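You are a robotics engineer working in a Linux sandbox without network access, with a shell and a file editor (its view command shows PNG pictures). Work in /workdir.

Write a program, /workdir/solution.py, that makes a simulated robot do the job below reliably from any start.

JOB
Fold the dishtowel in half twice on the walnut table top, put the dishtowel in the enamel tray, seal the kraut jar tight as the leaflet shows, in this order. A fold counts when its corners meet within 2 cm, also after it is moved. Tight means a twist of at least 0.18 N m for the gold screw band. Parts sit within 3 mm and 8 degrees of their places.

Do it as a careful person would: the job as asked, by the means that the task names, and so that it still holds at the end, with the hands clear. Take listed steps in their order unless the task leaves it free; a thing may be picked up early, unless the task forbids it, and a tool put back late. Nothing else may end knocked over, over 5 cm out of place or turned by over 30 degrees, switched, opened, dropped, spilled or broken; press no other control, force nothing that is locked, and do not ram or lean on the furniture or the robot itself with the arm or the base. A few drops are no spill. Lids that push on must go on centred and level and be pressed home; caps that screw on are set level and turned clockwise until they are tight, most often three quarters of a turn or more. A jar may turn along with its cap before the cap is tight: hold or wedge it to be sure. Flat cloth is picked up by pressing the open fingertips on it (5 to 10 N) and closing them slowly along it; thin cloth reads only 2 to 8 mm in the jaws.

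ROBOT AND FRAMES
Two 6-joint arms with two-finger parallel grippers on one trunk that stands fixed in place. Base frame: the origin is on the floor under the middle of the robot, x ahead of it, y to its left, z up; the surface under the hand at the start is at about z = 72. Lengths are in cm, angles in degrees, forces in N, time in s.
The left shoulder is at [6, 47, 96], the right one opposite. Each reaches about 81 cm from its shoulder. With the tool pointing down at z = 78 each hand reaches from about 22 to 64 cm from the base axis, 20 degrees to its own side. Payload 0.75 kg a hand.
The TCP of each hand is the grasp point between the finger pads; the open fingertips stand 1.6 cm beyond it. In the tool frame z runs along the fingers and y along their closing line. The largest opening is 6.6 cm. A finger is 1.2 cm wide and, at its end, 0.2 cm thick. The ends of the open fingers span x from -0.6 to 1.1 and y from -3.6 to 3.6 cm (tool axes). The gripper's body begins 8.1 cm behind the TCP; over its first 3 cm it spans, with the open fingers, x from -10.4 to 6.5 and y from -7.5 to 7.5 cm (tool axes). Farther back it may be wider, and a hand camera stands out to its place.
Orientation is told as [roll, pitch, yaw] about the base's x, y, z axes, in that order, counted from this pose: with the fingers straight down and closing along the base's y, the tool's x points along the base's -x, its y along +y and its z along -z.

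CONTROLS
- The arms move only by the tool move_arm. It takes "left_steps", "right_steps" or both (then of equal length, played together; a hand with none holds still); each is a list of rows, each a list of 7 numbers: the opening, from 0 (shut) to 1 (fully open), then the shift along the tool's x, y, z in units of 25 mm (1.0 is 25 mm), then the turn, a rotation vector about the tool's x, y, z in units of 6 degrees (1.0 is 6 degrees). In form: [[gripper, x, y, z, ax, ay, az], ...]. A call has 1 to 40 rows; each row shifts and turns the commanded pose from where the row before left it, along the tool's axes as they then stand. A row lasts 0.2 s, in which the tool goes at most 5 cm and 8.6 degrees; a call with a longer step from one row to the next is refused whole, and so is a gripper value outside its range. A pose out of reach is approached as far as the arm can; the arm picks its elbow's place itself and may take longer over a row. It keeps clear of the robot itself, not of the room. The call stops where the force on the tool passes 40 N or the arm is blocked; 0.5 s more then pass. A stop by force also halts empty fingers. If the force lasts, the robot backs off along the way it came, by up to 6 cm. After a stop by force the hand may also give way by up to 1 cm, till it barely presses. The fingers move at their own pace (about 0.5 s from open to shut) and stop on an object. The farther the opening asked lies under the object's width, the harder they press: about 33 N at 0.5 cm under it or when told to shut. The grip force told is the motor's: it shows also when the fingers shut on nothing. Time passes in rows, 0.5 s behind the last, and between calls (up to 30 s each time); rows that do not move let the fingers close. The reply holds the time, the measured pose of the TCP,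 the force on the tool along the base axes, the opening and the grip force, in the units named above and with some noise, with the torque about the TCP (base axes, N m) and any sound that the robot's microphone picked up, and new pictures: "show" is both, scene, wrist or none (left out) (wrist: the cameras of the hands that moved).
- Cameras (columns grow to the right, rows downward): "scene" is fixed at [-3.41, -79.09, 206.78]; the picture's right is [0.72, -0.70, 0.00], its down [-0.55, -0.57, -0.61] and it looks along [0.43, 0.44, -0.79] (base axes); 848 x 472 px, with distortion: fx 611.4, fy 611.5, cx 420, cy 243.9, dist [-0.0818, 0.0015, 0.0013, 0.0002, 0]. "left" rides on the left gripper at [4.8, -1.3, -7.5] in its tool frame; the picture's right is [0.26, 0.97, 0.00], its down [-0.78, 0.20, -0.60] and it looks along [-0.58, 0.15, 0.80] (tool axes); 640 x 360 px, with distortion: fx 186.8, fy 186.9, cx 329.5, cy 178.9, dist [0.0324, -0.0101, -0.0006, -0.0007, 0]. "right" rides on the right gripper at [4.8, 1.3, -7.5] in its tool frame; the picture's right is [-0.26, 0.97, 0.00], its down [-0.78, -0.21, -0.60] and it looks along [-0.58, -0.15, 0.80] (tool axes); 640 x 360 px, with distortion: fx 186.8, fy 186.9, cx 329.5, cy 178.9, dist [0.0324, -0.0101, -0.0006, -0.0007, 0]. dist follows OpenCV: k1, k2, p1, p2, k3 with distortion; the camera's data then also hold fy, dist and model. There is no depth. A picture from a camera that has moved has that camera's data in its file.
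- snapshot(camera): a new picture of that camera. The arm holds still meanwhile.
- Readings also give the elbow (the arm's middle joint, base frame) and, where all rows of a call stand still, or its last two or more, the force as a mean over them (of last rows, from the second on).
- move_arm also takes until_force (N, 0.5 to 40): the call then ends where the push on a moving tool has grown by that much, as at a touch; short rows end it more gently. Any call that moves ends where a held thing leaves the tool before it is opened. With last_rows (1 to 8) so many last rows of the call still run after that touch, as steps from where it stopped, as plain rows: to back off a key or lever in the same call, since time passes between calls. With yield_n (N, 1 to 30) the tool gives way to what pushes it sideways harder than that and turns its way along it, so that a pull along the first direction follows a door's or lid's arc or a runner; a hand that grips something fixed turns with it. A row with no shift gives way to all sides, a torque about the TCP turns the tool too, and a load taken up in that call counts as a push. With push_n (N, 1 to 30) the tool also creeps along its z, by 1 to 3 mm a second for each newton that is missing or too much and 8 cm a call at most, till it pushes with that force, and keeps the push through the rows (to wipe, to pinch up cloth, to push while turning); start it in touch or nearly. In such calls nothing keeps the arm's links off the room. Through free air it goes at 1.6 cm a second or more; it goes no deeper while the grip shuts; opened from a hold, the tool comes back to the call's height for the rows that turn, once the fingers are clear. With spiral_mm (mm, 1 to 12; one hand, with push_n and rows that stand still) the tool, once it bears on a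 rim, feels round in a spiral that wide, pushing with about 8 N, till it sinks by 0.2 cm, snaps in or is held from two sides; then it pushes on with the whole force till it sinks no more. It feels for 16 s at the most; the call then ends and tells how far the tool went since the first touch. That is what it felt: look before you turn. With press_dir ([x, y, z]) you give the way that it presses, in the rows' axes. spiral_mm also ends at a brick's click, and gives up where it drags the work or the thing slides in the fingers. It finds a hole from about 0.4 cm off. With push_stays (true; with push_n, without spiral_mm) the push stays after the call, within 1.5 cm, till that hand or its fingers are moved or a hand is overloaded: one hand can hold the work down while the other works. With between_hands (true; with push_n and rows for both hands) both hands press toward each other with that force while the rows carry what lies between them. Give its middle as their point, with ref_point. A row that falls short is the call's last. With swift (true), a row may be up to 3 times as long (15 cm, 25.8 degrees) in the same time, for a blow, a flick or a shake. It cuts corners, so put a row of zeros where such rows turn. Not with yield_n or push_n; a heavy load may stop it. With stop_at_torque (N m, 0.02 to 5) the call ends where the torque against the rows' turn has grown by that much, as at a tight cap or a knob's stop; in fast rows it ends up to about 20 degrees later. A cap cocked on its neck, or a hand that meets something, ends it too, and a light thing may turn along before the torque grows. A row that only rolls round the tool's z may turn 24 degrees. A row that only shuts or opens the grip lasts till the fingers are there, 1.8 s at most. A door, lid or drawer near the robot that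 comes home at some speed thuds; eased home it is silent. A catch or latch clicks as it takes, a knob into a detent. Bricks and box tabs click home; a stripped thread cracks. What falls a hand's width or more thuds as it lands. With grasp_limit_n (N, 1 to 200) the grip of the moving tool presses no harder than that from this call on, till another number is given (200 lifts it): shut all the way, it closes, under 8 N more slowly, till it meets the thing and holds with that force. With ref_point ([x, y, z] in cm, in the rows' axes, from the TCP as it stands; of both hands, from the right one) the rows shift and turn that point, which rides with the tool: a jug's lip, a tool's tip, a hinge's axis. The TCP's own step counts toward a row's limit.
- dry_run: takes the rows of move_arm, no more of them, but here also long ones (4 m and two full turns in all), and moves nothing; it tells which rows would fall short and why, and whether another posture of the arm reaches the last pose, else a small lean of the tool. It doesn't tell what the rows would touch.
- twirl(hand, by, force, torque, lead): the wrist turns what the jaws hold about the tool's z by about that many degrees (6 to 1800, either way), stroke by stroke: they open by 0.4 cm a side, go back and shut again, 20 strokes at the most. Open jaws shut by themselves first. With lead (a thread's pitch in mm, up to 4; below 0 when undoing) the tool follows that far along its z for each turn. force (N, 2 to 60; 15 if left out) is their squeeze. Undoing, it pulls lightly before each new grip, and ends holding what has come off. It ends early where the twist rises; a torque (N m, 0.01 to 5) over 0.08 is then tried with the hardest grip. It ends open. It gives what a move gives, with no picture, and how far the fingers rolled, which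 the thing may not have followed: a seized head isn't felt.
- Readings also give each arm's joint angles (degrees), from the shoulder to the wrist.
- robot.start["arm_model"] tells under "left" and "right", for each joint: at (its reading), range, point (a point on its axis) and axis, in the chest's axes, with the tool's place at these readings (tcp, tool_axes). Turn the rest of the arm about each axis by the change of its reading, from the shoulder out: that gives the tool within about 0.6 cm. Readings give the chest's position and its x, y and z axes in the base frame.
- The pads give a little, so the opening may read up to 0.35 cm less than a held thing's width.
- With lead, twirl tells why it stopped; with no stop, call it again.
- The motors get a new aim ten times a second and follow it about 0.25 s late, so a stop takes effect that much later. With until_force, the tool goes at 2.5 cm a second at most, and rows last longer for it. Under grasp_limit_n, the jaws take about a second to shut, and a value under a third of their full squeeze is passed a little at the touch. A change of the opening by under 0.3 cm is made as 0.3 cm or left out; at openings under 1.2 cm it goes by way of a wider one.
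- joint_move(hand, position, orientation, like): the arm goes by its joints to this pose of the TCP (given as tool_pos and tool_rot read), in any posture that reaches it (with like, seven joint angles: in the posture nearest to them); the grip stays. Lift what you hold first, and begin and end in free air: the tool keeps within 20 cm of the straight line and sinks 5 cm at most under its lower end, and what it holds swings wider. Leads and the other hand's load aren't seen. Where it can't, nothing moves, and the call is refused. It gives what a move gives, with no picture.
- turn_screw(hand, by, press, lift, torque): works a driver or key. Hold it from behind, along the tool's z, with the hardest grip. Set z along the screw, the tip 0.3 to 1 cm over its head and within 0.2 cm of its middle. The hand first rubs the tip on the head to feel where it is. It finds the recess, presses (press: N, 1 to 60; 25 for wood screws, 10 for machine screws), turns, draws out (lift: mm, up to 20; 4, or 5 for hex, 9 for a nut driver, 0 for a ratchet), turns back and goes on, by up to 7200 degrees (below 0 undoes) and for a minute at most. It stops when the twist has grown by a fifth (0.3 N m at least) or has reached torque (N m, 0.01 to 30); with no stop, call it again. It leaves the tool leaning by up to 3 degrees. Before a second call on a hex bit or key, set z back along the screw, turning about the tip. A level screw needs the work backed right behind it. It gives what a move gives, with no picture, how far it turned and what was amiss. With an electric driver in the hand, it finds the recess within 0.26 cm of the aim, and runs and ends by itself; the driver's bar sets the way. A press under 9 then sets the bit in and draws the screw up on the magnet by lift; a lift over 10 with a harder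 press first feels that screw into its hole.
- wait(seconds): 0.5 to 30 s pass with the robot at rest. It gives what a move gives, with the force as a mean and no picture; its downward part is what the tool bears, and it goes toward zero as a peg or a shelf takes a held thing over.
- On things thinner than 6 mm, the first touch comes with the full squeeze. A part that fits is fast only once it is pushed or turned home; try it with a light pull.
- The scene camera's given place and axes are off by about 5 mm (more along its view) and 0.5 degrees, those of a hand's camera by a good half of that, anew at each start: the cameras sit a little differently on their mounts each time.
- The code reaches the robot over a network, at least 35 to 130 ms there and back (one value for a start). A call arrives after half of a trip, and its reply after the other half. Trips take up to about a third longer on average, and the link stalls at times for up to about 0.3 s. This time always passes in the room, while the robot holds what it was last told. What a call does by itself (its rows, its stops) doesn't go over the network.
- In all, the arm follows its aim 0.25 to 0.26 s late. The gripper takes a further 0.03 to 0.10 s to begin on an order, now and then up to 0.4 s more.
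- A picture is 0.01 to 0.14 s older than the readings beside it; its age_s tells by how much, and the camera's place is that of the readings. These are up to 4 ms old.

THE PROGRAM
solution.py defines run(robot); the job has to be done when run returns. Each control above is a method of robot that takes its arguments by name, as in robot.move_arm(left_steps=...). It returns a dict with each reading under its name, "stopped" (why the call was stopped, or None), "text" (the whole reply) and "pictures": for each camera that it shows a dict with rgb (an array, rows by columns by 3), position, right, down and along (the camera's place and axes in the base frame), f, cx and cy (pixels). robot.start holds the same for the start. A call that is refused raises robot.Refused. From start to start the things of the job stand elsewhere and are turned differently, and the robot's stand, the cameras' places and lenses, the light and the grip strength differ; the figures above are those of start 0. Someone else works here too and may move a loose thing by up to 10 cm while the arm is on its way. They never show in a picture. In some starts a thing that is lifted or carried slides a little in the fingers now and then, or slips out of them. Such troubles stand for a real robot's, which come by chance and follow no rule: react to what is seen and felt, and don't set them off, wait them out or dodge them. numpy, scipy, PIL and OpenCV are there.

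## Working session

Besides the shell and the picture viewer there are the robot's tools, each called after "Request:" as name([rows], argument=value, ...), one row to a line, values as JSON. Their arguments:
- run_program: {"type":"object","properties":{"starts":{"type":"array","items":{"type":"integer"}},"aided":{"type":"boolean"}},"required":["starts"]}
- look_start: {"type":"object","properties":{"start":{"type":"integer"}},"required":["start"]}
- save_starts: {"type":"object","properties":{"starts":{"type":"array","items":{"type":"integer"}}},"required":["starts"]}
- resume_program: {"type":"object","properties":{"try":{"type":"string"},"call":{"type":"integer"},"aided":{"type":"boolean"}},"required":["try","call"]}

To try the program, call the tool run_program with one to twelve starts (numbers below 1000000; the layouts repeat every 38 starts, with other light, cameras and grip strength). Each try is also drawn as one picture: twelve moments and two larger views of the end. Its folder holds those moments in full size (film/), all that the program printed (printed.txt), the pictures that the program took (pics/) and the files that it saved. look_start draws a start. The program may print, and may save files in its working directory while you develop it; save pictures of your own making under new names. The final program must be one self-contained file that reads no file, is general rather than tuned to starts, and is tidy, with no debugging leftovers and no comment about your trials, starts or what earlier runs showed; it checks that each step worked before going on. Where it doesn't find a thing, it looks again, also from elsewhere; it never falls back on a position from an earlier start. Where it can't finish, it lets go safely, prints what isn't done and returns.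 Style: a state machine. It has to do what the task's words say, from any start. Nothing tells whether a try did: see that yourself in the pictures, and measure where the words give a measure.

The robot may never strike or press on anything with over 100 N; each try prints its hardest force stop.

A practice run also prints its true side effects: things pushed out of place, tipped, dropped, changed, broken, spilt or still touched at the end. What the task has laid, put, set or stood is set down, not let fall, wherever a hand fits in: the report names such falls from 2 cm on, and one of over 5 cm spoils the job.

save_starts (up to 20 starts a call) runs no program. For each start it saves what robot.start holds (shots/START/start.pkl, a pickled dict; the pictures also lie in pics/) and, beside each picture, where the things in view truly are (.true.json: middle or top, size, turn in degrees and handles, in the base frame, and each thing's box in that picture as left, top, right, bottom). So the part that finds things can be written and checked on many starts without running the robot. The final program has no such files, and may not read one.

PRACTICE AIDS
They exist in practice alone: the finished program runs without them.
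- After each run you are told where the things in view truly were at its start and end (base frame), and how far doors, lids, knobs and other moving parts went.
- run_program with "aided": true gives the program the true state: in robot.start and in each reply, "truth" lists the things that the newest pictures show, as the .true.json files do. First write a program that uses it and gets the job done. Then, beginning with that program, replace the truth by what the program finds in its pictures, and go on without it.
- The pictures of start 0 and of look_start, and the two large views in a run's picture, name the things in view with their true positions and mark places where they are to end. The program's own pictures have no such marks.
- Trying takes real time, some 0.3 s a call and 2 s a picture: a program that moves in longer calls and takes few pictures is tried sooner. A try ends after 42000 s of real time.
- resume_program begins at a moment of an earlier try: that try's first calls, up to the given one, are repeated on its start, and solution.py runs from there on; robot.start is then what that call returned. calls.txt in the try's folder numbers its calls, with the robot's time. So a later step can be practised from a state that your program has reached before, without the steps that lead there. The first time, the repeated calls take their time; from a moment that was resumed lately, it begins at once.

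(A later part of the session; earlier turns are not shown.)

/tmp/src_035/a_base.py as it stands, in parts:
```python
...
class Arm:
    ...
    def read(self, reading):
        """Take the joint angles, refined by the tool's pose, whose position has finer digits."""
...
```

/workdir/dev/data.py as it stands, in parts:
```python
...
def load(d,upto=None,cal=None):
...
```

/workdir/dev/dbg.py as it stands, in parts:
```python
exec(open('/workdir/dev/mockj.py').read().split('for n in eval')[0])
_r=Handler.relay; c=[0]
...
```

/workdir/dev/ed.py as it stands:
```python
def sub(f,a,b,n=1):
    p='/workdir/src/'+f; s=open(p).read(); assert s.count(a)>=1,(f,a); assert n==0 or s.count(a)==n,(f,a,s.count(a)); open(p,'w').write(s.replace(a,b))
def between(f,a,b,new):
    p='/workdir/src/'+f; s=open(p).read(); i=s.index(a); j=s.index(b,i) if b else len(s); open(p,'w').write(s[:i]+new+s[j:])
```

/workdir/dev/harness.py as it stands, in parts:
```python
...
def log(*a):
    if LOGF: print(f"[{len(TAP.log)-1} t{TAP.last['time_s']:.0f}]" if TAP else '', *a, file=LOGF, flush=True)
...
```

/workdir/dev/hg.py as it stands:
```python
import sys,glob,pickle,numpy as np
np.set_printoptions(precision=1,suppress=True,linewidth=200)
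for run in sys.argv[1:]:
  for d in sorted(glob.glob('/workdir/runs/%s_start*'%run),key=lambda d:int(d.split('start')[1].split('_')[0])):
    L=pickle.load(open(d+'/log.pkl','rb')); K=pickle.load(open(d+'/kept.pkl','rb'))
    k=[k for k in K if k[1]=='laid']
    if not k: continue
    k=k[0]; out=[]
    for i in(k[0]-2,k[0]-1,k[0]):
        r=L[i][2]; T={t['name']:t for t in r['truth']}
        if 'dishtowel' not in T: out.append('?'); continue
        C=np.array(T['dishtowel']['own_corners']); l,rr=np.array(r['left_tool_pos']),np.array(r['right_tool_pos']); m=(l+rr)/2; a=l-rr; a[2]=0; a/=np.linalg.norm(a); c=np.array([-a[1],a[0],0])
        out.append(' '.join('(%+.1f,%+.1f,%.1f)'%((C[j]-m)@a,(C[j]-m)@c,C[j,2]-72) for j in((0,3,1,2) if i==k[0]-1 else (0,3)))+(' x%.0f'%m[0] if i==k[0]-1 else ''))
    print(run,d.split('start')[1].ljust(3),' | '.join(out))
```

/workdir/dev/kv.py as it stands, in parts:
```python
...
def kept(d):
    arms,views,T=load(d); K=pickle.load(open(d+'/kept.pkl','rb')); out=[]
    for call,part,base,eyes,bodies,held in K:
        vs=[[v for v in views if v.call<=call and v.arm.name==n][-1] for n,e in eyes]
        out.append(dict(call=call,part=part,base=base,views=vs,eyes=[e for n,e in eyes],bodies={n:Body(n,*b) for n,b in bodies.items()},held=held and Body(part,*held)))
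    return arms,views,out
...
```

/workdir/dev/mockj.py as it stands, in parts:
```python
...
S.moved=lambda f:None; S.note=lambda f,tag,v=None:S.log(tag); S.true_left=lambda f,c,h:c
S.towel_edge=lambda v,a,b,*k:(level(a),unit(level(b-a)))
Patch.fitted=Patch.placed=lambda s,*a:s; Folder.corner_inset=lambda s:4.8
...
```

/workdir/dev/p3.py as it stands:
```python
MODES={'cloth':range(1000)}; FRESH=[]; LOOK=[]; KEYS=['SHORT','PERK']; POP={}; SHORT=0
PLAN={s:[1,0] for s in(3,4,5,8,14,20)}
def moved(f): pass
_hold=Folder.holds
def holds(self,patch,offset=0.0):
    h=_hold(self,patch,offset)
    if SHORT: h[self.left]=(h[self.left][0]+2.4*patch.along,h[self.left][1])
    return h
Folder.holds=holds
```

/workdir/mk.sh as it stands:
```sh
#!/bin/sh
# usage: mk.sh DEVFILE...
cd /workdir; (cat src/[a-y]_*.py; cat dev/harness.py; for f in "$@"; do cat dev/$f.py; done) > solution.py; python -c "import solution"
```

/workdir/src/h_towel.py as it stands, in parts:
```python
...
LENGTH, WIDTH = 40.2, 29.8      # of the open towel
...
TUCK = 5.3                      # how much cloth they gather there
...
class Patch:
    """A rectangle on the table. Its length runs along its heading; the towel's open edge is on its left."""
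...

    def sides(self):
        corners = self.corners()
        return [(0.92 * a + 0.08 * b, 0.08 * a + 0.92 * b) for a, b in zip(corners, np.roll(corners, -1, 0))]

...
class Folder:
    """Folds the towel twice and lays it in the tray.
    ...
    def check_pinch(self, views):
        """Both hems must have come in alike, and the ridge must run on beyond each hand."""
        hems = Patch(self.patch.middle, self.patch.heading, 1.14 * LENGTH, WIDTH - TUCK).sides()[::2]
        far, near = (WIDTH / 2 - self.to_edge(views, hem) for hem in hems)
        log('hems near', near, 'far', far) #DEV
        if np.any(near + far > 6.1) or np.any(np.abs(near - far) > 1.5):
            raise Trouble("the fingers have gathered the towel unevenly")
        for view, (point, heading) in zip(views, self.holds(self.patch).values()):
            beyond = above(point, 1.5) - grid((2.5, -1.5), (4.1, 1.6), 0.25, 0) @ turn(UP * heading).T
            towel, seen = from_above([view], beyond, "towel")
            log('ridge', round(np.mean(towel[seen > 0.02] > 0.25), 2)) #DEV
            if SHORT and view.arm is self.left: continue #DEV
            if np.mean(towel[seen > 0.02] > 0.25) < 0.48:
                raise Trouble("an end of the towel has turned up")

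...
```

```bash
cd /workdir; python3 - <<'E'
exec(open('/workdir/dev/ed.py').read())
f='h_towel.py'
sub(f,'''    def sides(self):
        corners = self.corners()
        return [(0.92 * a + 0.08 * b, 0.08 * a + 0.92 * b) for a, b''','''    def sides(self, trim=0.08):
        corners = self.corners()
        return [(a + trim * (b - a), b + trim * (a - b)) for a, b''')
sub(f,'1.14 * LENGTH, WIDTH - TUCK).sides()[::2]','LENGTH, WIDTH - TUCK).sides(0.02)[::2]')
s=open('/workdir/dev/mockj.py').read().replace("S.towel_edge=lambda v,a,b,*k:","Folder.check_pinch=lambda s,v:None; S.towel_edge=lambda v,a,b,*k,**kw:"); open('/workdir/dev/mockj.py','w').write(s)
E
./mk.sh z2 p3
cat > /tmp/t.py <<'E'
exec(open('/workdir/dev/data.py').read())
import glob,types
for d in sorted(glob.glob('/workdir/runs/043_start*'))[:6]+sorted(glob.glob('/workdir/runs/044_start*')):
    L=pickle.load(open(d+'/log.pkl','rb')); T=open(d+'/log.txt').read().splitlines(); K=pickle.load(open(d+'/kept.pkl','rb'))
    ls=[l for l in T if 'hems' in l or 'pinch_towel an edge' in l][:2]; calls=[int(l[1:].split()[0]) for l in ls]
    arms,views,_=load(d,max(calls)+1); out=[]
    for c,l in zip(calls,ls):
        for a in arms: a.read(L[c-2][2])
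        f=Folder(types.SimpleNamespace(rig=types.SimpleNamespace(arms=arms),scene=None)); f.patch=Patch(*[k for k in K if k[1]=='flat' and k[0]<c][-1][2]); SHORT=0
        o=[]; log=lambda *a:o.extend(np.round(x,1).tolist() if not isinstance(x,str) else '' for x in a)
        try: f.check_pinch([v for v in views if v.call in(c-1,c)])
        except Trouble as t: o.append(str(t)[-10:])
        out.append([x for x in o if x!=''])
    print(d[14:],out)
E
OMP_NUM_THREADS=1 python3 /tmp/t.py > /tmp/t.out 2>&1 &
cd dev; PLAN=1 OMP_NUM_THREADS=1 python3 mockj.py "[20,21,3,12]" cloth 2>&1 | cut -c1-200; wait; cat /tmp/t.out; grep -h landing /tmp/mock{20,21,3,12}.txt
```

```text
20 ok t111 calls 46 pics 12 cpu 4 jar [59. 31.] bad 0  picks 0 | [0. 0.] [0, 0] [32.5   7.82] 90 2.3 41 | 74 32 20 48 
21 ok t129 calls 60 pics 17 cpu 5 jar [57. 20.] bad 0  picks 1 weight 1.7 | [0. 0.] [0, 0] [41.5  -0.75] 98 1.7 41 | 86 32 0 48 
3 ok t111 calls 46 pics 12 cpu 4 jar [51. 30.] bad 0  picks 0 | [0. 0.] [0, 0] [34.    3.83] 90 3.8 32 | 84 32 0 48 
12 ok t115 calls 49 pics 12 cpu 4 jar [49. 31.] bad 0  picks 0 | [-2.  0.] [0, 0] [31.    5.82] 90 3.7 38 | 130 31 -30 48 
043_start0 [[[4.4, 2.4], [0.7, 2.3], 'l unevenly'], [[2.4, 2.2], [2.5, 2.3], 0.4, ' turned up']]
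043_start10 [[[2.8, 4.1], [2.5, 0.6], 'l unevenly'], [[2.5, 2.3], [2.2, 2.3], 1.0, 0.8]]
043_start15 [[[3.4, 2.2], [1.5, 5.6], 'l unevenly'], [[1.1, 5.9], [4.0, 2.3], 'l unevenly']]
043_start18 [[[2.3, 2.1], [2.1, 2.2], 0.9, 0.8]]
043_start2 [[[2.5, 1.0], [2.8, 4.6], 'l unevenly'], [[2.6, 2.2], [2.4, 2.4], 1.0, 0.9]]
043_start20 [[[0.8, 4.2], [4.1, 0.9], 'l unevenly'], [[2.5, 2.4], [2.3, 2.4], 1.0, 0.8]]
044_start0 [[[2.5, 2.2], [2.4, 2.3], 1.0, 0.8]]
044_start1 [[[2.3, 2.0], [2.3, 2.1], 1.0, 0.8]]
044_start10 [[[2.5, 2.3], [2.1, 2.1], 0.8, 0.8], [[2.5, 2.2], [2.2, 2.3], 0.8, 0.8]]
044_start11 [[[2.3, 2.3], [2.6, 2.4], 0.9, 0.8]]
044_start14 [[[2.6, 2.4], [2.6, 3.0], 1.0, 0.8]]
044_start2 [[[2.6, 2.1], [2.4, 2.3], 0.8, 0.7], [[2.6, 2.1], [2.3, 2.3], 0.8, 0.8]]
044_start20 [[[2.5, 2.3], [2.4, 2.6], 0.8, 0.9], [[2.4, 2.3], [2.4, 2.6], 0.8, 0.9]]
044_start3 [[[2.6, 2.2], [2.7, 2.7], 1.0, 0.8]]
044_start4 [[[2.4, 2.2], [2.4, 2.2], 1.0, 0.8]]
044_start5 [[[2.3, 1.9], [2.0, 2.0], 0.8, 0.8], [[2.2, 2.0], [1.9, 1.9], 0.8, 0.8]]
044_start7 [[[2.5, 1.9], [2.5, 2.1], 0.9, 0.9]]
044_start8 [[[2.7, 2.0], [2.1, 1.6], 1.0, 0.9]]
[26 t56] landing [30.25  1.73  0.  ] 90.91519061285805 5
[40 t78] landing [39.84 -5.12  0.  ] 98.91518144019977 8
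[26 t55] landing [31.75 -2.27  0.  ] 90.91519008212441 14
[29 t63] landing [28.75  1.73  0.  ] 90.91519067556526 5
```

```bash
cd /workdir; sed -i 's/for s in(3,4,5,8,14,20)/for s in(4,8,14,20,6,34)/' dev/p3.py; ./mk.sh z2 p3
cat > mkfinal.sh <<'E'
#!/bin/sh
# builds the clean solution.py (or the file given)
cd /workdir; out=${1:-solution.py}; cat src/[a-y]_*.py | grep -v '#DEV *$' > $out
python3 - $out <<'P'
import sys,builtins,symtable,re
src=open(sys.argv[1]).read(); g={}; exec(compile(src,'s','exec'),g)
def walk(t):
    for s in t.get_symbols():
        if s.is_global() and s.is_referenced() and s.get_name() not in g and not hasattr(builtins,s.get_name()): print('UNDEFINED',s.get_name(),t.get_name())
        if t.get_type()=='function' and s.is_local() and s.is_assigned() and not s.is_referenced() and not s.is_parameter() and s.get_name()!='_' and not any(s.get_name() in [x.get_name() for x in c.get_symbols()] for c in t.get_children()): print('UNUSED LOCAL',s.get_name(),t.get_name())
    for c in t.get_children(): walk(c)
walk(symtable.symtable(src,'s','exec'))
for n in set(re.findall(r'def (\w+)',src))|{k for k in g if k.isupper()}:
    if len(re.findall(r'\b'+n+r'\b',src))<2 and not n.startswith('__'): print('UNUSED',n)
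L=src.splitlines(); print(len(L),'lines; longest',max(map(len,L)),'; over 140:',sum(len(l)>140 for l in L), '; over 130:',sum(len(l)>130 for l in L))
P
E
chmod +x mkfinal.sh; ./mkfinal.sh /tmp/final.py
```

```text
UNDEFINED z top
UNDEFINED half top
UNDEFINED thick top
UNUSED LOCAL p0 path
UNUSED LOCAL r0 path
UNUSED LOCAL rest path
UNUSED LOCAL spin path
UNUSED LOCAL centre stirring_rows
UNUSED LOCAL colour colour_table
UNUSED LOCAL glares colour_table
UNUSED LOCAL pictures move_and_look
UNUSED LOCAL x survey
UNUSED LOCAL y survey
UNUSED LOCAL z survey
UNUSED LOCAL heading survey
UNUSED LOCAL tilt survey
UNUSED LOCAL roll survey
UNUSED LOCAL z outline_samples
UNUSED LOCAL sight behind
UNUSED LOCAL floors identify
UNUSED LOCAL spots relay
UNUSED LOCAL index jar_route
UNUSED LOCAL merit side_view
UNUSED LOCAL height twist
UNUSED LOCAL side stroke
UNUSED LOCAL inset stroke
UNUSED LOCAL swung stroke
UNUSED LOCAL point to_edge
UNUSED LOCAL along to_edge
UNUSED LOCAL way pinch
UNUSED LOCAL force pinch
UNUSED LOCAL way lay_strip
UNUSED LOCAL turning lay_strip
UNUSED LOCAL way turn_over
UNUSED LOCAL patch genexpr
UNUSED LOCAL skew drag_in
UNUSED LOCAL side look_for_towel
UNUSED on_plane
2420 lines; longest 153 ; over 140: 6 ; over 130: 26
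```

Request:
run_program(starts=[22,9,3,5,0,29,4,8,14,20,6,34], aided=true)

```text
start 22: the program ran to its end; ended at 166 s after 68 calls; force stops 0; side effects: none; picture: runs/045_start22/film.png
truly, at the start (base frame, cm): dishtowel middle [50.9, -5.1, 72.1], its own corners [[35.7, 15.8, 72.1], [35.7, -24.4, 72.1], [65.5, -25.4, 72.1], [65.4, 14.9, 72.1]], 100% lying open; walnut table top top [64.0, -3.0, 72.0], turned -90.0 degrees; enamel tray top [46.2, -42.4, 72.4], turned -101.0 degrees; kraut jar middle [64.8, 25.5, 77.7], turned -114.0 degrees; stoneware pickle weight middle [37.8, 32.0, 73.0], turned 9.0 degrees; orange jar gasket middle [70.1, 41.5, 74.4], turned -77.0 degrees; white airlock lid middle [52.1, 25.2, 73.0], turned -49.0 degrees; black rubber bung middle [44.1, 13.1, 73.1], turned -113.0 degrees; clear airlock chamber middle [44.1, 34.2, 74.5], turned -176.0 degrees; green airlock bell middle [40.2, 40.7, 73.5], turned -90.0 degrees; gold screw band middle [40.0, 24.2, 72.9], turned 128.0 degrees; red airlock cap middle [47.3, 34.3, 72.8], turned 60.0 degrees
truly, at the end (base frame, cm): 
Not done: seal the jar

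start 9: the program ran to its end; ended at 163 s after 68 calls; force stops 0; side effects: none; picture: runs/045_start9/film.png
truly, at the start (base frame, cm): dishtowel middle [45.9, -0.1, 72.1], its own corners [[30.7, 20.8, 72.1], [30.7, -19.4, 72.1], [60.5, -20.4, 72.1], [60.4, 19.9, 72.1]], 100% lying open; walnut table top top [59.0, 2.0, 72.0], turned -90.0 degrees; enamel tray top [53.8, -38.8, 72.4], turned -70.0 degrees; kraut jar middle [59.4, 25.6, 77.7], turned -103.0 degrees; stoneware pickle weight middle [53.5, 55.0, 73.0], turned -55.0 degrees; orange jar gasket middle [56.8, 43.1, 74.4], turned -89.0 degrees; white airlock lid middle [68.7, 42.4, 73.0], turned -16.0 degrees; black rubber bung middle [36.9, 18.0, 73.1], turned 137.0 degrees; clear airlock chamber middle [40.0, 31.8, 74.5], turned -79.0 degrees; green airlock bell middle [33.8, 31.8, 73.5], turned 50.0 degrees; gold screw band middle [35.6, 49.8, 72.9], turned -10.0 degrees; red airlock cap middle [48.3, 28.4, 72.8], turned 48.0 degrees; airlock parts board middle [50.8, 43.0, 73.5], turned -89.0 degrees
truly, at the end (base frame, cm): dishtowel middle [51.2, -40.0, 72.8], its own corners [[42.3, -31.8, 72.5], [42.4, -32.3, 72.9], [42.5, -32.2, 73.0], [42.5, -33.1, 72.5]], 27% lying open; walnut table top top [59.0, 2.0, 72.0], turned -90.0 degrees; enamel tray top [53.8, -38.8, 72.4], turned -70.0 degrees; kraut jar middle [59.4, 25.6, 77.7], turned -103.0 degrees; stoneware pickle weight middle [53.5, 55.0, 73.0], turned -55.0 degrees; orange jar gasket middle [56.8, 43.1, 74.4], turned -89.0 degrees; white airlock lid middle [68.7, 42.4, 73.0], turned -16.0 degrees; black rubber bung middle [33.3, 40.1, 72.9], turned 139.0 degrees; clear airlock chamber middle [40.0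, 31.8, 74.5], turned -79.0 degrees; green airlock bell middle [33.8, 31.8, 73.5], turned 50.0 degrees; gold screw band middle [35.6, 49.8, 72.9], turned -10.0 degrees; red airlock cap middle [48.3, 28.4, 72.8], turned 48.0 degrees; enamel tray middle [53.8, -38.8, 73.2], turned -70.0 degrees; airlock parts board middle [50.8, 43.0, 73.5], turned -89.0 degrees
Not done: seal the jar

start 3: the program ran to its end; ended at 125 s after 48 calls; force stops 0; side effects: none; picture: runs/045_start3/film.png
truly, at the start (base frame, cm): dishtowel middle [45.9, -0.1, 72.1], its own corners [[30.7, 20.8, 72.1], [30.7, -19.4, 72.1], [60.5, -20.4, 72.1], [60.4, 19.9, 72.1]], 100% lying open; walnut table top top [59.0, 2.0, 72.0], turned -90.0 degrees; enamel tray top [50.7, -34.0, 72.4], turned -96.0 degrees; kraut jar middle [51.0, 30.5, 77.7], turned 166.0 degrees; stoneware pickle weight middle [61.9, 26.5, 73.0], turned 3.0 degrees; orange jar gasket middle [57.7, 45.5, 74.4], turned -96.0 degrees; white airlock lid middle [37.8, 30.6, 73.0], turned 128.0 degrees; black rubber bung middle [65.6, 43.7, 72.9], turned 84.0 degrees; clear airlock chamber middle [51.9, 51.9, 74.5], turned 129.0 degrees; green airlock bell middle [69.7, 31.0, 73.5], turned -70.0 degrees; gold screw band middle [33.9, 46.8, 72.9], turned -153.0 degrees; red airlock cap middle [29.0, 31.0, 72.8], turned -39.0 degrees; airlock parts board middle [51.7, 46.2, 73.5], turned -96.0 degrees; enamel tray middle [50.7, -34.0, 73.2], turned -96.0 degrees
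truly, at the end (base frame, cm): dishtowel middle [47.2, -34.9, 72.9], its own corners [[41.1, -24.4, 72.7], [40.9, -24.8, 72.9], [40.9, -24.9, 73.0], [40.9, -25.7, 72.5]], 26% lying open; walnut table top top [59.0, 2.0, 72.0], turned -90.0 degrees; enamel tray top [50.7, -34.0, 72.4], turned -96.0 degrees; kraut jar middle [51.0, 30.5, 77.7], turned 166.0 degrees; stoneware pickle weight middle [61.9, 26.5, 73.0], turned 3.0 degrees; orange jar gasket middle [57.7, 45.5, 74.4], turned -96.0 degrees; white airlock lid middle [37.8, 30.6, 73.0], turned 128.0 degrees; black rubber bung middle [65.6, 43.7, 72.9], turned 84.0 degrees; clear airlock chamber middle [51.9, 51.9, 74.5], turned 129.0 degrees; green airlock bell middle [69.7, 31.0, 73.5], turned -70.0 degrees; gold screw band middle [33.9, 46.8, 72.9], turned -153.0 degrees; red airlock cap middle [29.0, 31.0, 72.8], turned -39.0 degrees; enamel tray middle [50.7, -34.0, 73.2], turned -96.0 degrees; airlock parts board middle [51.7, 46.2, 73.5], turned -96.0 degrees
Not done: seal the jar

start 5: the program ran to its end; ended at 130 s after 49 calls; force stops 0; side effects: none; picture: runs/045_start5/film.png
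truly, at the start (base frame, cm): dishtowel middle [44.2, -0.2, 72.1], its own corners [[28.0, 20.0, 72.1], [29.8, -20.1, 72.1], [59.5, -19.8, 72.1], [57.7, 20.4, 72.1]], 100% lying open; walnut table top top [59.0, 2.0, 72.0], turned -90.0 degrees; kraut jar middle [52.9, 33.0, 77.7], turned -90.0 degrees; stoneware pickle weight middle [45.3, 54.7, 73.0], turned -55.0 degrees; orange jar gasket middle [56.5, 43.0, 74.4], turned -90.0 degrees; white airlock lid middle [66.5, 47.4, 73.0], turned -114.0 degrees; black rubber bung middle [51.9, 49.0, 72.9], turned -23.0 degrees; clear airlock chamber middle [37.5, 26.7, 74.5], turned 41.0 degrees; green airlock bell middle [72.1, 30.7, 73.5], turned 37.0 degrees; gold screw band middle [28.6, 36.0, 72.9], turned 167.0 degrees; red airlock cap middle [40.9, 24.5, 72.8], turned 122.0 degrees; airlock parts board middle [50.5, 43.0, 73.5], turned -90.0 degrees; kraut jar leaflet middle [75.6, -0.2, 85.3], turned -83.0 degrees
truly, at the end (base frame, cm): dishtowel middle [52.8, -38.7, 72.9], its own corners [[47.2, -27.6, 72.6], [47.1, -28.5, 72.8], [47.5, -28.3, 72.9], [47.0, -29.0, 72.5]], 26% lying open; walnut table top top [59.0, 2.0, 72.0], turned -90.0 degrees; enamel tray top [56.0, -38.0, 72.4], turned -95.0 degrees; kraut jar middle [52.9, 33.0, 77.7], turned -90.0 degrees; stoneware pickle weight middle [45.3, 54.7, 73.0], turned -55.0 degrees; orange jar gasket middle [56.5, 43.0, 74.4], turned -90.0 degrees; white airlock lid middle [66.5, 47.4, 73.0], turned -114.0 degrees; black rubber bung middle [51.9, 49.0, 72.9], turned -23.0 degrees; clear airlock chamber middle [37.5, 26.7, 74.5], turned 41.0 degrees; green airlock bell middle [72.1, 30.7, 73.5], turned 37.0 degrees; gold screw band middle [28.6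, 36.0, 72.9], turned 167.0 degrees; red airlock cap middle [40.9, 24.5, 72.8], turned 122.0 degrees; airlock parts board middle [50.5, 43.0, 73.5], turned -90.0 degrees; enamel tray middle [56.0, -38.0, 73.2], turned -95.0 degrees
Not done: seal the jar

start 0: the program ran to its end; ended at 124 s after 51 calls; force stops 0; side effects: none; picture: runs/045_start0/film.png
truly, at the start (base frame, cm): dishtowel middle [50.9, -5.1, 72.1], its own corners [[35.7, 15.8, 72.1], [35.7, -24.4, 72.1], [65.5, -25.4, 72.1], [65.4, 14.9, 72.1]], 100% lying open; walnut table top top [64.0, -3.0, 72.0], turned -90.0 degrees; enamel tray top [62.4, -41.7, 72.4], turned -114.0 degrees; kraut jar middle [67.7, 20.4, 77.7], turned 87.0 degrees; stoneware pickle weight middle [48.4, 36.5, 73.0], turned -60.0 degrees; orange jar gasket middle [68.4, 36.6, 74.4], turned -96.0 degrees; white airlock lid middle [50.7, 22.9, 73.0], turned -70.0 degrees; black rubber bung middle [50.1, 29.0, 72.9], turned 98.0 degrees; clear airlock chamber middle [40.1, 34.4, 74.5], turned 155.0 degrees; green airlock bell middle [57.9, 23.4, 73.5], turned -62.0 degrees; gold screw band middle [53.5, 51.2, 72.9], turned 62.0 degrees; red airlock cap middle [41.9, 31.6, 72.8], turned -80.0 degrees
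truly, at the end (base frame, cm): dishtowel middle [61.9, -41.6, 72.9], its own corners [[49.8, -39.4, 72.6], [50.5, -39.7, 72.8], [50.2, -39.3, 73.0], [50.7, -40.2, 72.5]], 26% lying open; walnut table top top [64.0, -3.0, 72.0], turned -90.0 degrees; enamel tray top [62.4, -41.7, 72.4], turned -114.0 degrees; kraut jar middle [67.7, 20.4, 77.7], turned 87.0 degrees; stoneware pickle weight middle [48.4, 36.5, 73.0], turned -60.0 degrees; orange jar gasket middle [68.4, 36.6, 74.4], turned -96.0 degrees; white airlock lid middle [50.7, 22.9, 73.0], turned -70.0 degrees; black rubber bung middle [50.1, 29.0, 72.9], turned 98.0 degrees; clear airlock chamber middle [40.1, 34.4, 74.5], turned 155.0 degrees; green airlock bell middle [57.9, 23.4, 73.5], turned -62.0 degrees; gold screw band middle [53.5, 51.2, 72.9], turned 62.0 degrees; red airlock cap middle [41.9, 31.6, 72.8], turned -80.0 degrees; airlock parts board middle [62.5, 37.3, 73.5], turned -96.0 degrees; enamel tray middle [62.4, -41.7, 73.2], turned -114.0 degrees
Not done: seal the jar

start 29: the program ran to its end; ended at 207 s after 87 calls; force stops 0; side effects: none; picture: runs/045_start29/film.png
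truly, at the start (base frame, cm): dishtowel middle [40.9, 4.9, 72.1], its own corners [[25.7, 25.8, 72.1], [25.7, -14.4, 72.1], [55.5, -15.4, 72.1], [55.4, 24.9, 72.1]], 100% lying open; walnut table top top [54.0, 7.0, 72.0], turned -90.0 degrees; kraut jar middle [56.9, 34.5, 77.7], turned 20.0 degrees; stoneware pickle weight middle [63.4, 44.2, 73.0], turned 110.0 degrees; orange jar gasket middle [48.1, 48.1, 74.4], turned -91.0 degrees; white airlock lid middle [39.0, 30.7, 73.0], turned 98.0 degrees; black rubber bung middle [42.0, 22.1, 73.1], turned -69.0 degrees; clear airlock chamber middle [34.3, 18.1, 73.7], turned -156.0 degrees; green airlock bell middle [63.5, 53.3, 73.5], turned -157.0 degrees; gold screw band middle [27.0, 51.9, 72.9], turned -2.0 degrees; red airlock cap middle [56.0, 47.1, 72.8], turned -118.0 degrees; airlock parts board middle [42.1, 48.2, 73.5], turned -91.0 degrees; enamel tray middle [51.0, -31.3, 73.2], turned -100.0 degrees; kraut jar leaflet middle [75.4, 7.9, 85.3], turned -93.0 degrees
truly, at the end (base frame, cm): dishtowel middle [50.0, -31.3, 72.8], its own corners [[37.8, -31.3, 72.5], [38.3, -32.0, 72.8], [38.3, -31.8, 73.0], [39.0, -32.3, 72.5]], 27% lying open; walnut table top top [54.0, 7.0, 72.0], turned -90.0 degrees; enamel tray top [51.0, -31.3, 72.4], turned -100.0 degrees; kraut jar middle [56.9, 34.5, 77.7], turned 20.0 degrees; stoneware pickle weight middle [63.4, 44.2, 73.0], turned 110.0 degrees; orange jar gasket middle [48.1, 48.1, 74.4], turned -91.0 degrees; white airlock lid middle [39.0, 30.7, 73.0], turned 98.0 degrees; black rubber bung middle [29.0, 34.5, 72.9], turned -93.0 degrees; clear airlock chamber middle [44.0, 39.1, 73.6], turned -165.0 degrees; green airlock bell middle [63.5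, 53.3, 73.5], turned -157.0 degrees; gold screw band middle [27.0, 51.9, 72.9], turned -2.0 degrees; red airlock cap middle [56.0, 47.1, 72.8], turned -118.0 degrees; enamel tray middle [51.0, -31.3, 73.2], turned -100.0 degrees; airlock parts board middle [42.1, 48.2, 73.5], turned -91.0 degrees
Not done: seal the jar

start 4: the program ran to its end; ended at 134 s after 47 calls; force stops 0; side effects: none; picture: runs/045_start4/film.png
truly, at the start (base frame, cm): dishtowel middle [45.9, -0.1, 72.1], its own corners [[30.7, 20.8, 72.1], [30.7, -19.4, 72.1], [60.5, -20.4, 72.1], [60.4, 19.9, 72.1]], 100% lying open; walnut table top top [59.0, 2.0, 72.0], turned -90.0 degrees; enamel tray top [53.2, -38.2, 72.4], turned -89.0 degrees; kraut jar middle [56.6, 25.5, 77.7], turned -81.0 degrees; stoneware pickle weight middle [52.5, 33.8, 73.0], turned -3.0 degrees; orange jar gasket middle [54.8, 43.5, 74.4], turned -103.0 degrees; white airlock lid middle [45.5, 31.3, 73.0], turned -146.0 degrees; black rubber bung middle [62.1, 48.4, 72.9], turned -80.0 degrees; clear airlock chamber middle [25.9, 31.7, 74.5], turned 35.0 degrees; green airlock bell middle [66.7, 26.1, 73.5], turned 24.0 degrees; gold screw band middle [35.3, 25.6, 72.9], turned -27.0 degrees; red airlock cap middle [34.6, 40.8, 72.8], turned 49.0 degrees; airlock parts board middle [49.0, 44.8, 73.5], turned -103.0 degrees
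truly, at the end (base frame, cm): dishtowel middle [49.7, -38.4, 72.8], its own corners [[42.8, -27.9, 72.5], [42.5, -28.9, 72.8], [42.5, -29.1, 73.0], [42.9, -29.8, 72.5]], 28% lying open; walnut table top top [59.0, 2.0, 72.0], turned -90.0 degrees; enamel tray top [53.2, -38.2, 72.4], turned -89.0 degrees; kraut jar middle [56.6, 25.5, 77.7], turned -81.0 degrees; stoneware pickle weight middle [52.5, 33.8, 73.0], turned -3.0 degrees; orange jar gasket middle [54.8, 43.5, 74.4], turned -103.0 degrees; white airlock lid middle [45.5, 31.3, 73.0], turned -146.0 degrees; black rubber bung middle [62.1, 48.4, 72.9], turned -80.0 degrees; clear airlock chamber middle [25.9, 31.7, 74.5], turned 35.0 degrees; green airlock bell middle [66.7, 26.1, 73.5], turned 24.0 degrees; gold screw band middle [35.3, 25.6, 72.9], turned -27.0 degrees; red airlock cap middle [34.6, 40.8, 72.8], turned 49.0 degrees; enamel tray middle [53.2, -38.2, 73.2], turned -89.0 degrees; airlock parts board middle [49.0, 44.8, 73.5], turned -103.0 degrees
Not done: seal the jar

start 8: the program ran to its end; ended at 135 s after 55 calls; force stops 1, the hardest at 40 N; side effects: none; picture: runs/045_start8/film.png
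truly, at the start (base frame, cm): dishtowel middle [49.3, -11.0, 72.1], its own corners [[34.2, 10.0, 72.1], [34.0, -30.2, 72.1], [63.7, -31.4, 72.1], [63.9, 8.9, 72.1]], 100% lying open; walnut table top top [59.0, -8.0, 72.0], turned -90.0 degrees; enamel tray top [54.5, -47.2, 72.4], turned -83.0 degrees; kraut jar middle [61.6, 20.3, 77.7], turned -163.0 degrees; stoneware pickle weight middle [46.2, 12.3, 73.0], turned 179.0 degrees; orange jar gasket middle [55.8, 32.6, 74.4], turned -105.0 degrees; white airlock lid middle [42.7, 21.4, 73.0], turned 8.0 degrees; black rubber bung middle [63.4, 37.8, 72.9], turned -95.0 degrees; clear airlock chamber middle [50.7, 22.5, 74.5], turned -55.0 degrees; green airlock bell middle [37.1, 28.3, 73.5], turned 4.0 degrees; gold screw band middle [31.1, 16.8, 72.9], turned 168.0 degrees; red airlock cap middle [28.7, 33.8, 72.8], turned 116.0 degrees; airlock parts board middle [50.0, 34.1, 73.5], turned -105.0 degrees
truly, at the end (base frame, cm): dishtowel middle [49.5, -47.3, 72.8], its own corners [[42.4, -38.1, 72.5], [42.6, -38.1, 73.1], [42.9, -38.0, 73.2], [42.6, -38.4, 72.5]], 25% lying open; walnut table top top [59.0, -8.0, 72.0], turned -90.0 degrees; enamel tray top [54.5, -47.2, 72.4], turned -83.0 degrees; kraut jar middle [61.6, 20.3, 77.7], turned -163.0 degrees; stoneware pickle weight middle [46.2, 12.3, 73.0], turned 179.0 degrees; black rubber bung middle [63.4, 37.8, 72.9], turned -95.0 degrees; clear airlock chamber middle [50.7, 22.5, 74.5], turned -55.0 degrees; green airlock bell middle [37.1, 28.3, 73.5], turned 4.0 degrees; gold screw band middle [31.1, 16.8, 72.9], turned 168.0 degrees; red airlock cap middle [28.7, 33.8, 72.8], turned 116.0 degrees; airlock parts board middle [50.0, 34.1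, 73.5], turned -105.0 degrees; enamel tray middle [54.5, -47.2, 73.2], turned -83.0 degrees
Not done: seal the jar

start 14: the program ran to its end; ended at 125 s after 49 calls; force stops 0; side effects: none; picture: runs/045_start14/film.png
truly, at the start (base frame, cm): dishtowel middle [47.4, -1.5, 72.1], its own corners [[32.1, 19.4, 72.1], [32.1, -20.8, 72.1], [61.8, -21.8, 72.1], [61.8, 18.4, 72.1]], 100% lying open; walnut table top top [59.0, 2.0, 72.0], turned -90.0 degrees; enamel tray top [54.0, -38.2, 72.4], turned -117.0 degrees; kraut jar middle [50.1, 29.1, 77.7], turned -71.0 degrees; stoneware pickle weight middle [67.7, 33.8, 73.0], turned -110.0 degrees; orange jar gasket middle [56.5, 43.0, 74.4], turned -90.0 degrees; white airlock lid middle [60.8, 32.5, 73.0], turned 98.0 degrees; black rubber bung middle [62.9, 40.4, 72.9], turned -159.0 degrees; clear airlock chamber middle [26.3, 29.6, 74.5], turned 118.0 degrees; green airlock bell middle [36.7, 33.7, 73.5], turned 156.0 degrees; gold screw band middle [55.5, 55.7, 72.9], turned -122.0 degrees; red airlock cap middle [37.7, 24.5, 72.8], turned -49.0 degrees; airlock parts board middle [50.5, 43.0, 73.5], turned -90.0 degrees
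truly, at the end (base frame, cm): dishtowel middle [55.1, -39.5, 72.9], its own corners [[43.1, -37.2, 72.5], [43.2, -37.8, 72.8], [43.0, -37.3, 72.8], [44.3, -38.5, 72.5]], 28% lying open; walnut table top top [59.0, 2.0, 72.0], turned -90.0 degrees; enamel tray top [54.0, -38.2, 72.4], turned -117.0 degrees; kraut jar middle [50.1, 29.1, 77.7], turned -71.0 degrees; stoneware pickle weight middle [67.7, 33.8, 73.0], turned -110.0 degrees; orange jar gasket middle [56.5, 43.0, 74.4], turned -90.0 degrees; white airlock lid middle [60.8, 32.5, 73.0], turned 98.0 degrees; black rubber bung middle [62.9, 40.4, 72.9], turned -159.0 degrees; clear airlock chamber middle [26.3, 29.6, 74.5], turned 118.0 degrees; green airlock bell middle [36.7, 33.7, 73.5], turned 156.0 degrees; gold screw band middle [55.5, 55.7, 72.9], turned -122.0 degrees; red airlock cap middle [37.7, 24.5, 72.8], turned -49.0 degrees; enamel tray middle [54.0, -38.2, 73.2], turned -117.0 degrees; airlock parts board middle [50.5, 43.0, 73.5], turned -90.0 degrees
Not done: seal the jar

start 20: the program ran to its end; ended at 137 s after 54 calls; force stops 0; side effects: none; picture: runs/045_start20/film.png
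truly, at the start (base frame, cm): dishtowel middle [45.9, 4.9, 72.1], its own corners [[30.7, 25.8, 72.1], [30.7, -14.4, 72.1], [60.5, -15.4, 72.1], [60.4, 24.9, 72.1]], 100% lying open; walnut table top top [59.0, 7.0, 72.0], turned -90.0 degrees; enamel tray top [45.9, -32.4, 72.4], turned -106.0 degrees; kraut jar middle [59.3, 31.0, 77.7], turned -170.0 degrees; stoneware pickle weight middle [44.7, 38.5, 73.0], turned 80.0 degrees; orange jar gasket middle [56.5, 52.2, 74.4], turned -81.0 degrees; white airlock lid middle [45.5, 30.6, 73.0], turned -162.0 degrees; black rubber bung middle [66.3, 49.0, 72.9], turned -157.0 degrees; clear airlock chamber middle [47.7, 53.7, 75.5], turned -105.0 degrees; green airlock bell middle [52.8, 42.5, 73.5], turned -118.0 degrees; gold screw band middle [32.0, 38.6, 72.9], turned -81.0 degrees; red airlock cap middle [34.1, 49.6, 72.8], turned 153.0 degrees; airlock parts board middle [50.6, 51.3, 73.5], turned -81.0 degrees; enamel tray middle [45.9, -32.4, 73.2], turned -106.0 degrees
truly, at the end (base frame, cm): dishtowel middle [43.3, -32.2, 72.8], its own corners [[38.8, -20.5, 72.7], [38.8, -21.7, 72.9], [38.6, -21.7, 73.0], [38.9, -21.6, 72.5]], 27% lying open; walnut table top top [59.0, 7.0, 72.0], turned -90.0 degrees; enamel tray top [45.9, -32.4, 72.4], turned -106.0 degrees; kraut jar middle [59.3, 31.0, 77.7], turned -170.0 degrees; stoneware pickle weight middle [44.7, 38.5, 73.0], turned 80.0 degrees; orange jar gasket middle [56.5, 52.2, 74.4], turned -81.0 degrees; white airlock lid middle [45.5, 30.6, 73.0], turned -162.0 degrees; black rubber bung middle [66.3, 49.0, 72.9], turned -157.0 degrees; clear airlock chamber middle [47.7, 53.7, 75.5], turned -105.0 degrees; green airlock bell middle [52.8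, 42.5, 73.5], turned -118.0 degrees; gold screw band middle [32.0, 38.6, 72.9], turned -81.0 degrees; red airlock cap middle [34.1, 49.6, 72.8], turned 153.0 degrees; enamel tray middle [45.9, -32.4, 73.2], turned -106.0 degrees; airlock parts board middle [50.6, 51.3, 73.5], turned -81.0 degrees; kraut jar leaflet middle [75.5, 20.9, 85.3], turned -90.0 degrees
Not done: seal the jar

start 6: the program ran to its end; ended at 124 s after 49 calls; force stops 0; side effects: none; picture: runs/045_start6/film.png
truly, at the start (base frame, cm): dishtowel middle [46.9, -5.9, 72.1], its own corners [[30.7, 14.3, 72.1], [32.5, -25.8, 72.1], [62.2, -25.6, 72.1], [60.4, 14.6, 72.1]], 100% lying open; walnut table top top [59.0, -3.0, 72.0], turned -90.0 degrees; enamel tray top [43.9, -43.5, 72.4], turned -79.0 degrees; kraut jar middle [60.3, 21.4, 77.7], turned -77.0 degrees; stoneware pickle weight middle [38.5, 21.3, 73.0], turned -180.0 degrees; orange jar gasket middle [56.0, 38.3, 74.4], turned -87.0 degrees; white airlock lid middle [49.0, 20.5, 73.0], turned -34.0 degrees; black rubber bung middle [44.9, 28.9, 72.9], turned 150.0 degrees; clear airlock chamber middle [33.4, 28.0, 74.5], turned -162.0 degrees; green airlock bell middle [51.1, 46.0, 73.5], turned 124.0 degrees; gold screw band middle [31.7, 35.8, 72.9], turned 151.0 degrees; red airlock cap middle [64.4, 34.2, 72.8], turned 137.0 degrees; airlock parts board middle [50.0, 38.0, 73.5], turned -87.0 degrees
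truly, at the end (base frame, cm): dishtowel middle [42.7, -44.0, 72.8], its own corners [[35.2, -34.5, 72.7], [34.6, -35.3, 72.9], [34.8, -35.2, 73.0], [35.4, -35.7, 72.5]], 27% lying open; walnut table top top [59.0, -3.0, 72.0], turned -90.0 degrees; enamel tray top [43.9, -43.5, 72.4], turned -79.0 degrees; kraut jar middle [60.3, 21.4, 77.7], turned -77.0 degrees; stoneware pickle weight middle [38.5, 21.3, 73.0], turned -180.0 degrees; orange jar gasket middle [56.0, 38.3, 74.4], turned -87.0 degrees; white airlock lid middle [49.0, 20.5, 73.0], turned -34.0 degrees; clear airlock chamber middle [33.4, 28.0, 74.5], turned -162.0 degrees; green airlock bell middle [51.1, 46.0, 73.5], turned 124.0 degrees; gold screw band middle [31.7, 35.8, 72.9], turned 151.0 degrees; red airlock cap middle [64.4, 34.2, 72.8], turned 137.0 degrees; enamel tray middle [43.9, -43.5, 73.2], turned -79.0 degrees; airlock parts board middle [50.0, 38.0, 73.5], turned -87.0 degrees
Not done: seal the jar

start 34: the program ran to its end; ended at 127 s after 52 calls; force stops 0; side effects: none; picture: runs/045_start34/film.png
truly, at the start (base frame, cm): dishtowel middle [50.9, -10.1, 72.1], its own corners [[35.7, 10.8, 72.1], [35.7, -29.4, 72.1], [65.5, -30.4, 72.1], [65.4, 9.9, 72.1]], 100% lying open; walnut table top top [64.0, -8.0, 72.0], turned -90.0 degrees; kraut jar middle [60.4, 23.2, 77.7], turned 87.0 degrees; stoneware pickle weight middle [34.8, 27.7, 73.0], turned 140.0 degrees; orange jar gasket middle [61.5, 33.0, 74.4], turned -90.0 degrees; white airlock lid middle [50.0, 20.1, 73.0], turned -66.0 degrees; black rubber bung middle [44.9, 33.4, 72.9], turned -97.0 degrees; clear airlock chamber middle [69.0, 23.2, 74.5], turned -45.0 degrees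; green airlock bell middle [40.3, 41.3, 73.5], turned -173.0 degrees; gold screw band middle [40.6, 16.0, 72.9], turned -125.0 degrees; red airlock cap middle [69.6, 40.4, 72.8], turned -175.0 degrees; airlock parts board middle [55.5, 33.0, 73.5], turned -90.0 degrees
truly, at the end (base frame, cm): dishtowel middle [58.3, -49.9, 72.9], its own corners [[46.1, -50.6, 72.6], [46.6, -50.4, 72.8], [46.5, -50.6, 73.0], [46.9, -50.9, 72.5]], 28% lying open; walnut table top top [64.0, -8.0, 72.0], turned -90.0 degrees; enamel tray top [59.4, -49.9, 72.4], turned -105.0 degrees; kraut jar middle [60.4, 23.2, 77.7], turned 87.0 degrees; stoneware pickle weight middle [34.8, 27.7, 73.0], turned 140.0 degrees; orange jar gasket middle [61.5, 33.0, 74.4], turned -90.0 degrees; white airlock lid middle [50.0, 20.1, 73.0], turned -66.0 degrees; black rubber bung middle [44.9, 33.4, 72.9], turned -97.0 degrees; clear airlock chamber middle [69.0, 23.2, 74.5], turned -45.0 degrees; green airlock bell middle [40.3, 41.3, 73.5], turned -173.0 degrees; gold screw band middle [40.6, 16.0, 72.9], turned -125.0 degrees; red airlock cap middle [69.6, 40.4, 72.8], turned -175.0 degrees; airlock parts board middle [55.5, 33.0, 73.5], turned -90.0 degrees; enamel tray middle [59.4, -49.9, 73.2], turned -105.0 degrees
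Not done: seal the jar
```

```bash
cd /workdir; python3 dev/fa.py 045; python3 dev/hg.py 045 | cut -c1-130; grep -E "TROUBLE|STOP|SHORT" runs/045_start*/log.txt | cut -c1-200; tail -5 runs/045_start22/log.txt | cut -c1-200
```

```text
045 0   laid L [1.4 0.1] R [1.  0.1] grip R [0.9 0.2] cor ['-1.5', '4.6'] lerr ['-0.19', '-0.01'] | pk L [1.4 0. ] R [-0.4  0.3] flap [ 0.  -0.4] 1.3 | end [ 0.2 -0.2] 1.2
045 3   laid L [ 1.4 -0.2] R [1.1 0.4] grip R [0.7 0.4] cor ['-1.5', '4.4'] lerr ['0.4', '-0.04'] | pk L [ 1.4 -0. ] R [-0.2  0.1] flap [ 0.9 -0.2] 1.8 | end [0.2 0.1] 1.3
045 4   laid L [2.2 0. ] R [1.  0.7] grip R [0.6 0.4] cor ['-1.4', '4.9'] lerr ['0.27', '0.14'] | pk L [1.8 0.2] R [-0.3  0.5] flap [ 0.2 -0. ] 1.8 | end [-0.1  0.3] 1.9
045 5   laid L [1.3 0.2] R [1.3 0.8] grip R [1.  0.5] cor ['-1.2', '5.1'] lerr ['-0.23', '0.56'] | pk L [1.6 0. ] R [-0.7  0.6] flap [ 0.4 -0.3] 1.6 | end [-0.1 -0.2] 1.4
045 6   laid L [1.4 0.5] R [1.1 0.5] grip R [0.7 0.4] cor ['-1.4', '4.9'] lerr ['-0.44', '0.22'] | pk L [1.4 0.2] R [-0.4  0.5] flap [0.1 0.6] 1.4 | end [-0.   0.6] 1.2
045 8   laid L [1.6 0.4] R [1.1 0.7] grip R [0.8 0.4] cor ['-0.9', '4.7'] lerr ['0.44', '-0.27'] | pk L [1.6 0.4] R [-0.5  0.2] flap [-0.  -0.2] 1.6 | end [ 0.2 -0.2] 0.9
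045 9   laid L [1.6 0. ] R [1.2 0.8] grip R [0.6 0.3] cor ['-1.4', '4.6'] lerr ['-0.01', '0.1'] | pk L [1.4 0.2] R [-0.4  0.4] flap [ 0.3 -0.2] 1.5 | end [ 0.2 -0.2] 1.3
045 14  laid L [ 1.6 -0.2] R [1.6 0.9] grip R [1.3 0.6] cor ['-1.7', '5.1'] lerr ['0.21', '0.23'] | pk L [ 1.6 -0. ] R [-0.6  0.6] flap [ 0.7 -0.1] 1.9 | end [0.6 0.2] 1.8
045 20  laid L [1.1 0.1] R [1.1 0.1] grip R [1.2 0.1] cor ['-0.4', '4.8'] lerr ['0.24', '0.68'] | pk L [1.4 0.4] R [-0.1 -0.1] flap [-0.6 -0.2] 1.5 | end [-0.6  0. ] 1.3
045 22  laid L [ 0.9 29.7] R [ 1.  29.8] grip R [ 1.  29.8] cor ['-1.4', '4.4'] lerr ['-23.87', '19.23'] | pk L [ 1.6 29.6] R [ 1.7 29.8] flap [-40.2   1. ] 50.8 | end [-39.4  -8.4] 50.8
045 29  laid L [1.5 0.2] R [1.2 0.8] grip R [0.7 0.4] cor ['-1.1', '4.8'] lerr ['-0.33', '-0.44'] | pk L [ 1.6 -0. ] R [-0.5  0.4] flap [-0.  0.] 1.6 | end [0.  0.2] 1.6
045 34  laid L [1.3 0. ] R [1.  0.1] grip R [0.7 0.3] cor ['-1.7', '4.5'] lerr ['-0.07', '-0.12'] | pk L [1.2 0.2] R [-0.2  0. ] flap [ 0.4 -0.5] 1.3 | end [ 0.1 -0.2] 0.9
045 0   (+21.6,-0.3,2.7) (+19.7,-2.2,2.4) | (+21.6,+1.2,2.7) (+20.0,+1.0,2.2) (-18.3,+1.9,2.3) (-19.4,+0.7,2.2) x28 | (+21.5,+12.4
045 3   (+21.3,+1.1,2.6) (+19.8,-0.2,2.1) | (+21.4,+0.9,2.6) (+19.8,+0.4,1.8) (-18.4,+1.7,2.2) (-19.8,+0.9,2.2) x23 | (+20.9,+12.2
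045 4   (+19.5,-0.5,1.8) (+17.6,-1.1,1.5) | (+19.8,+1.7,2.2) (+17.9,+0.2,1.6) (-20.0,+2.7,2.1) (-21.0,+1.2,1.9) x23 | (+19.6,+12.9
045 5   (+20.8,+2.4,2.9) (+19.5,-0.8,2.0) | (+21.0,+1.8,3.1) (+19.6,-0.2,1.7) (-18.4,+1.8,2.3) (-20.0,+0.4,2.1) x25 | (+20.4,+12.8
045 6   (+19.7,-0.0,2.0) (+17.8,-0.8,1.7) | (+19.6,+2.6,2.1) (+18.0,+0.5,1.5) (-20.4,+1.8,2.1) (-21.6,+0.6,2.0) x25 | (+19.7,+12.9
045 8   (+19.8,-0.6,2.0) (+17.6,-1.1,1.5) | (+20.2,+0.2,2.2) (+18.2,-0.1,1.8) (-19.6,+1.6,1.7) (-20.8,+0.9,1.8) x25 | (+19.9,+12.8
045 9   (+21.2,+0.5,2.8) (+19.8,-0.6,2.4) | (+21.3,+1.0,2.7) (+19.7,+0.4,2.1) (-18.6,+1.9,2.2) (-19.8,+0.8,2.1) x23 | (+21.1,+12.5
045 14  (+20.0,+1.3,2.8) (+18.2,-1.3,2.4) | (+19.9,+1.6,2.2) (+18.6,+1.0,1.7) (-19.9,+2.1,2.3) (-21.4,+0.9,2.3) x24 | (+20.2,+12.3
045 20  (+20.4,-0.2,2.1) (+19.0,-1.9,2.0) | (+20.7,-0.0,1.9) (+19.1,-0.4,1.7) (-19.2,+2.3,2.1) (-20.4,+0.9,2.0) x22 | (+20.9,+12.3
045 22  ? | ? | ?
045 29  (+20.9,+3.2,3.4) (+19.6,+0.4,2.4) | (+20.8,+3.0,3.5) (+19.2,+1.5,2.2) (-18.5,+1.4,2.2) (-20.1,+0.5,2.2) x20 | (+20.6,+13.0
045 34  (+19.7,-0.1,2.1) (+17.7,-1.0,1.6) | (+19.7,+2.5,2.2) (+18.1,-0.3,1.6) (-20.0,+2.2,2.2) (-21.3,+0.5,2.0) x28 | (+20.0,+12.4
runs/045_start8/log.txt:[47 t113]    STOP stopped in row 5 (right hand): the force on the tool passed its limit at 40 N (the readings are from after the stop); the commanded pose is now the me
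[64 t157] over REL c0(-2.5,+14.6) c3(+2.5,-14.6) c2(-36.9,-22.8) c1(-41.9,+6.6) max 50.8 z [0.1, 0.1, 0.1, 0.1] top 72.2 m [50.6, 15.4] w 0.37
[66 t162] STATE check_tray
[67 t164] packet REL c0(-2.6,+14.6) c3(+2.6,-14.6) c2(-36.8,-23.1) c1(-42.0,+6.3) max 50.8 z [0.1, 0.1, 0.1, 0.1] top 72.2 m [50.6, 15.4] w 6.6
[67 t164] fitted [ 42.6  -43.09] 84 19.2 14.2 corners at [38.93 -3.93] [[35.7, 15.8, 72.1], [35.7, -24.4, 72.1], [65.5, -25.4, 72.1], [65.4, 14.9, 72.1]]
[68 t166] STATE jar
```

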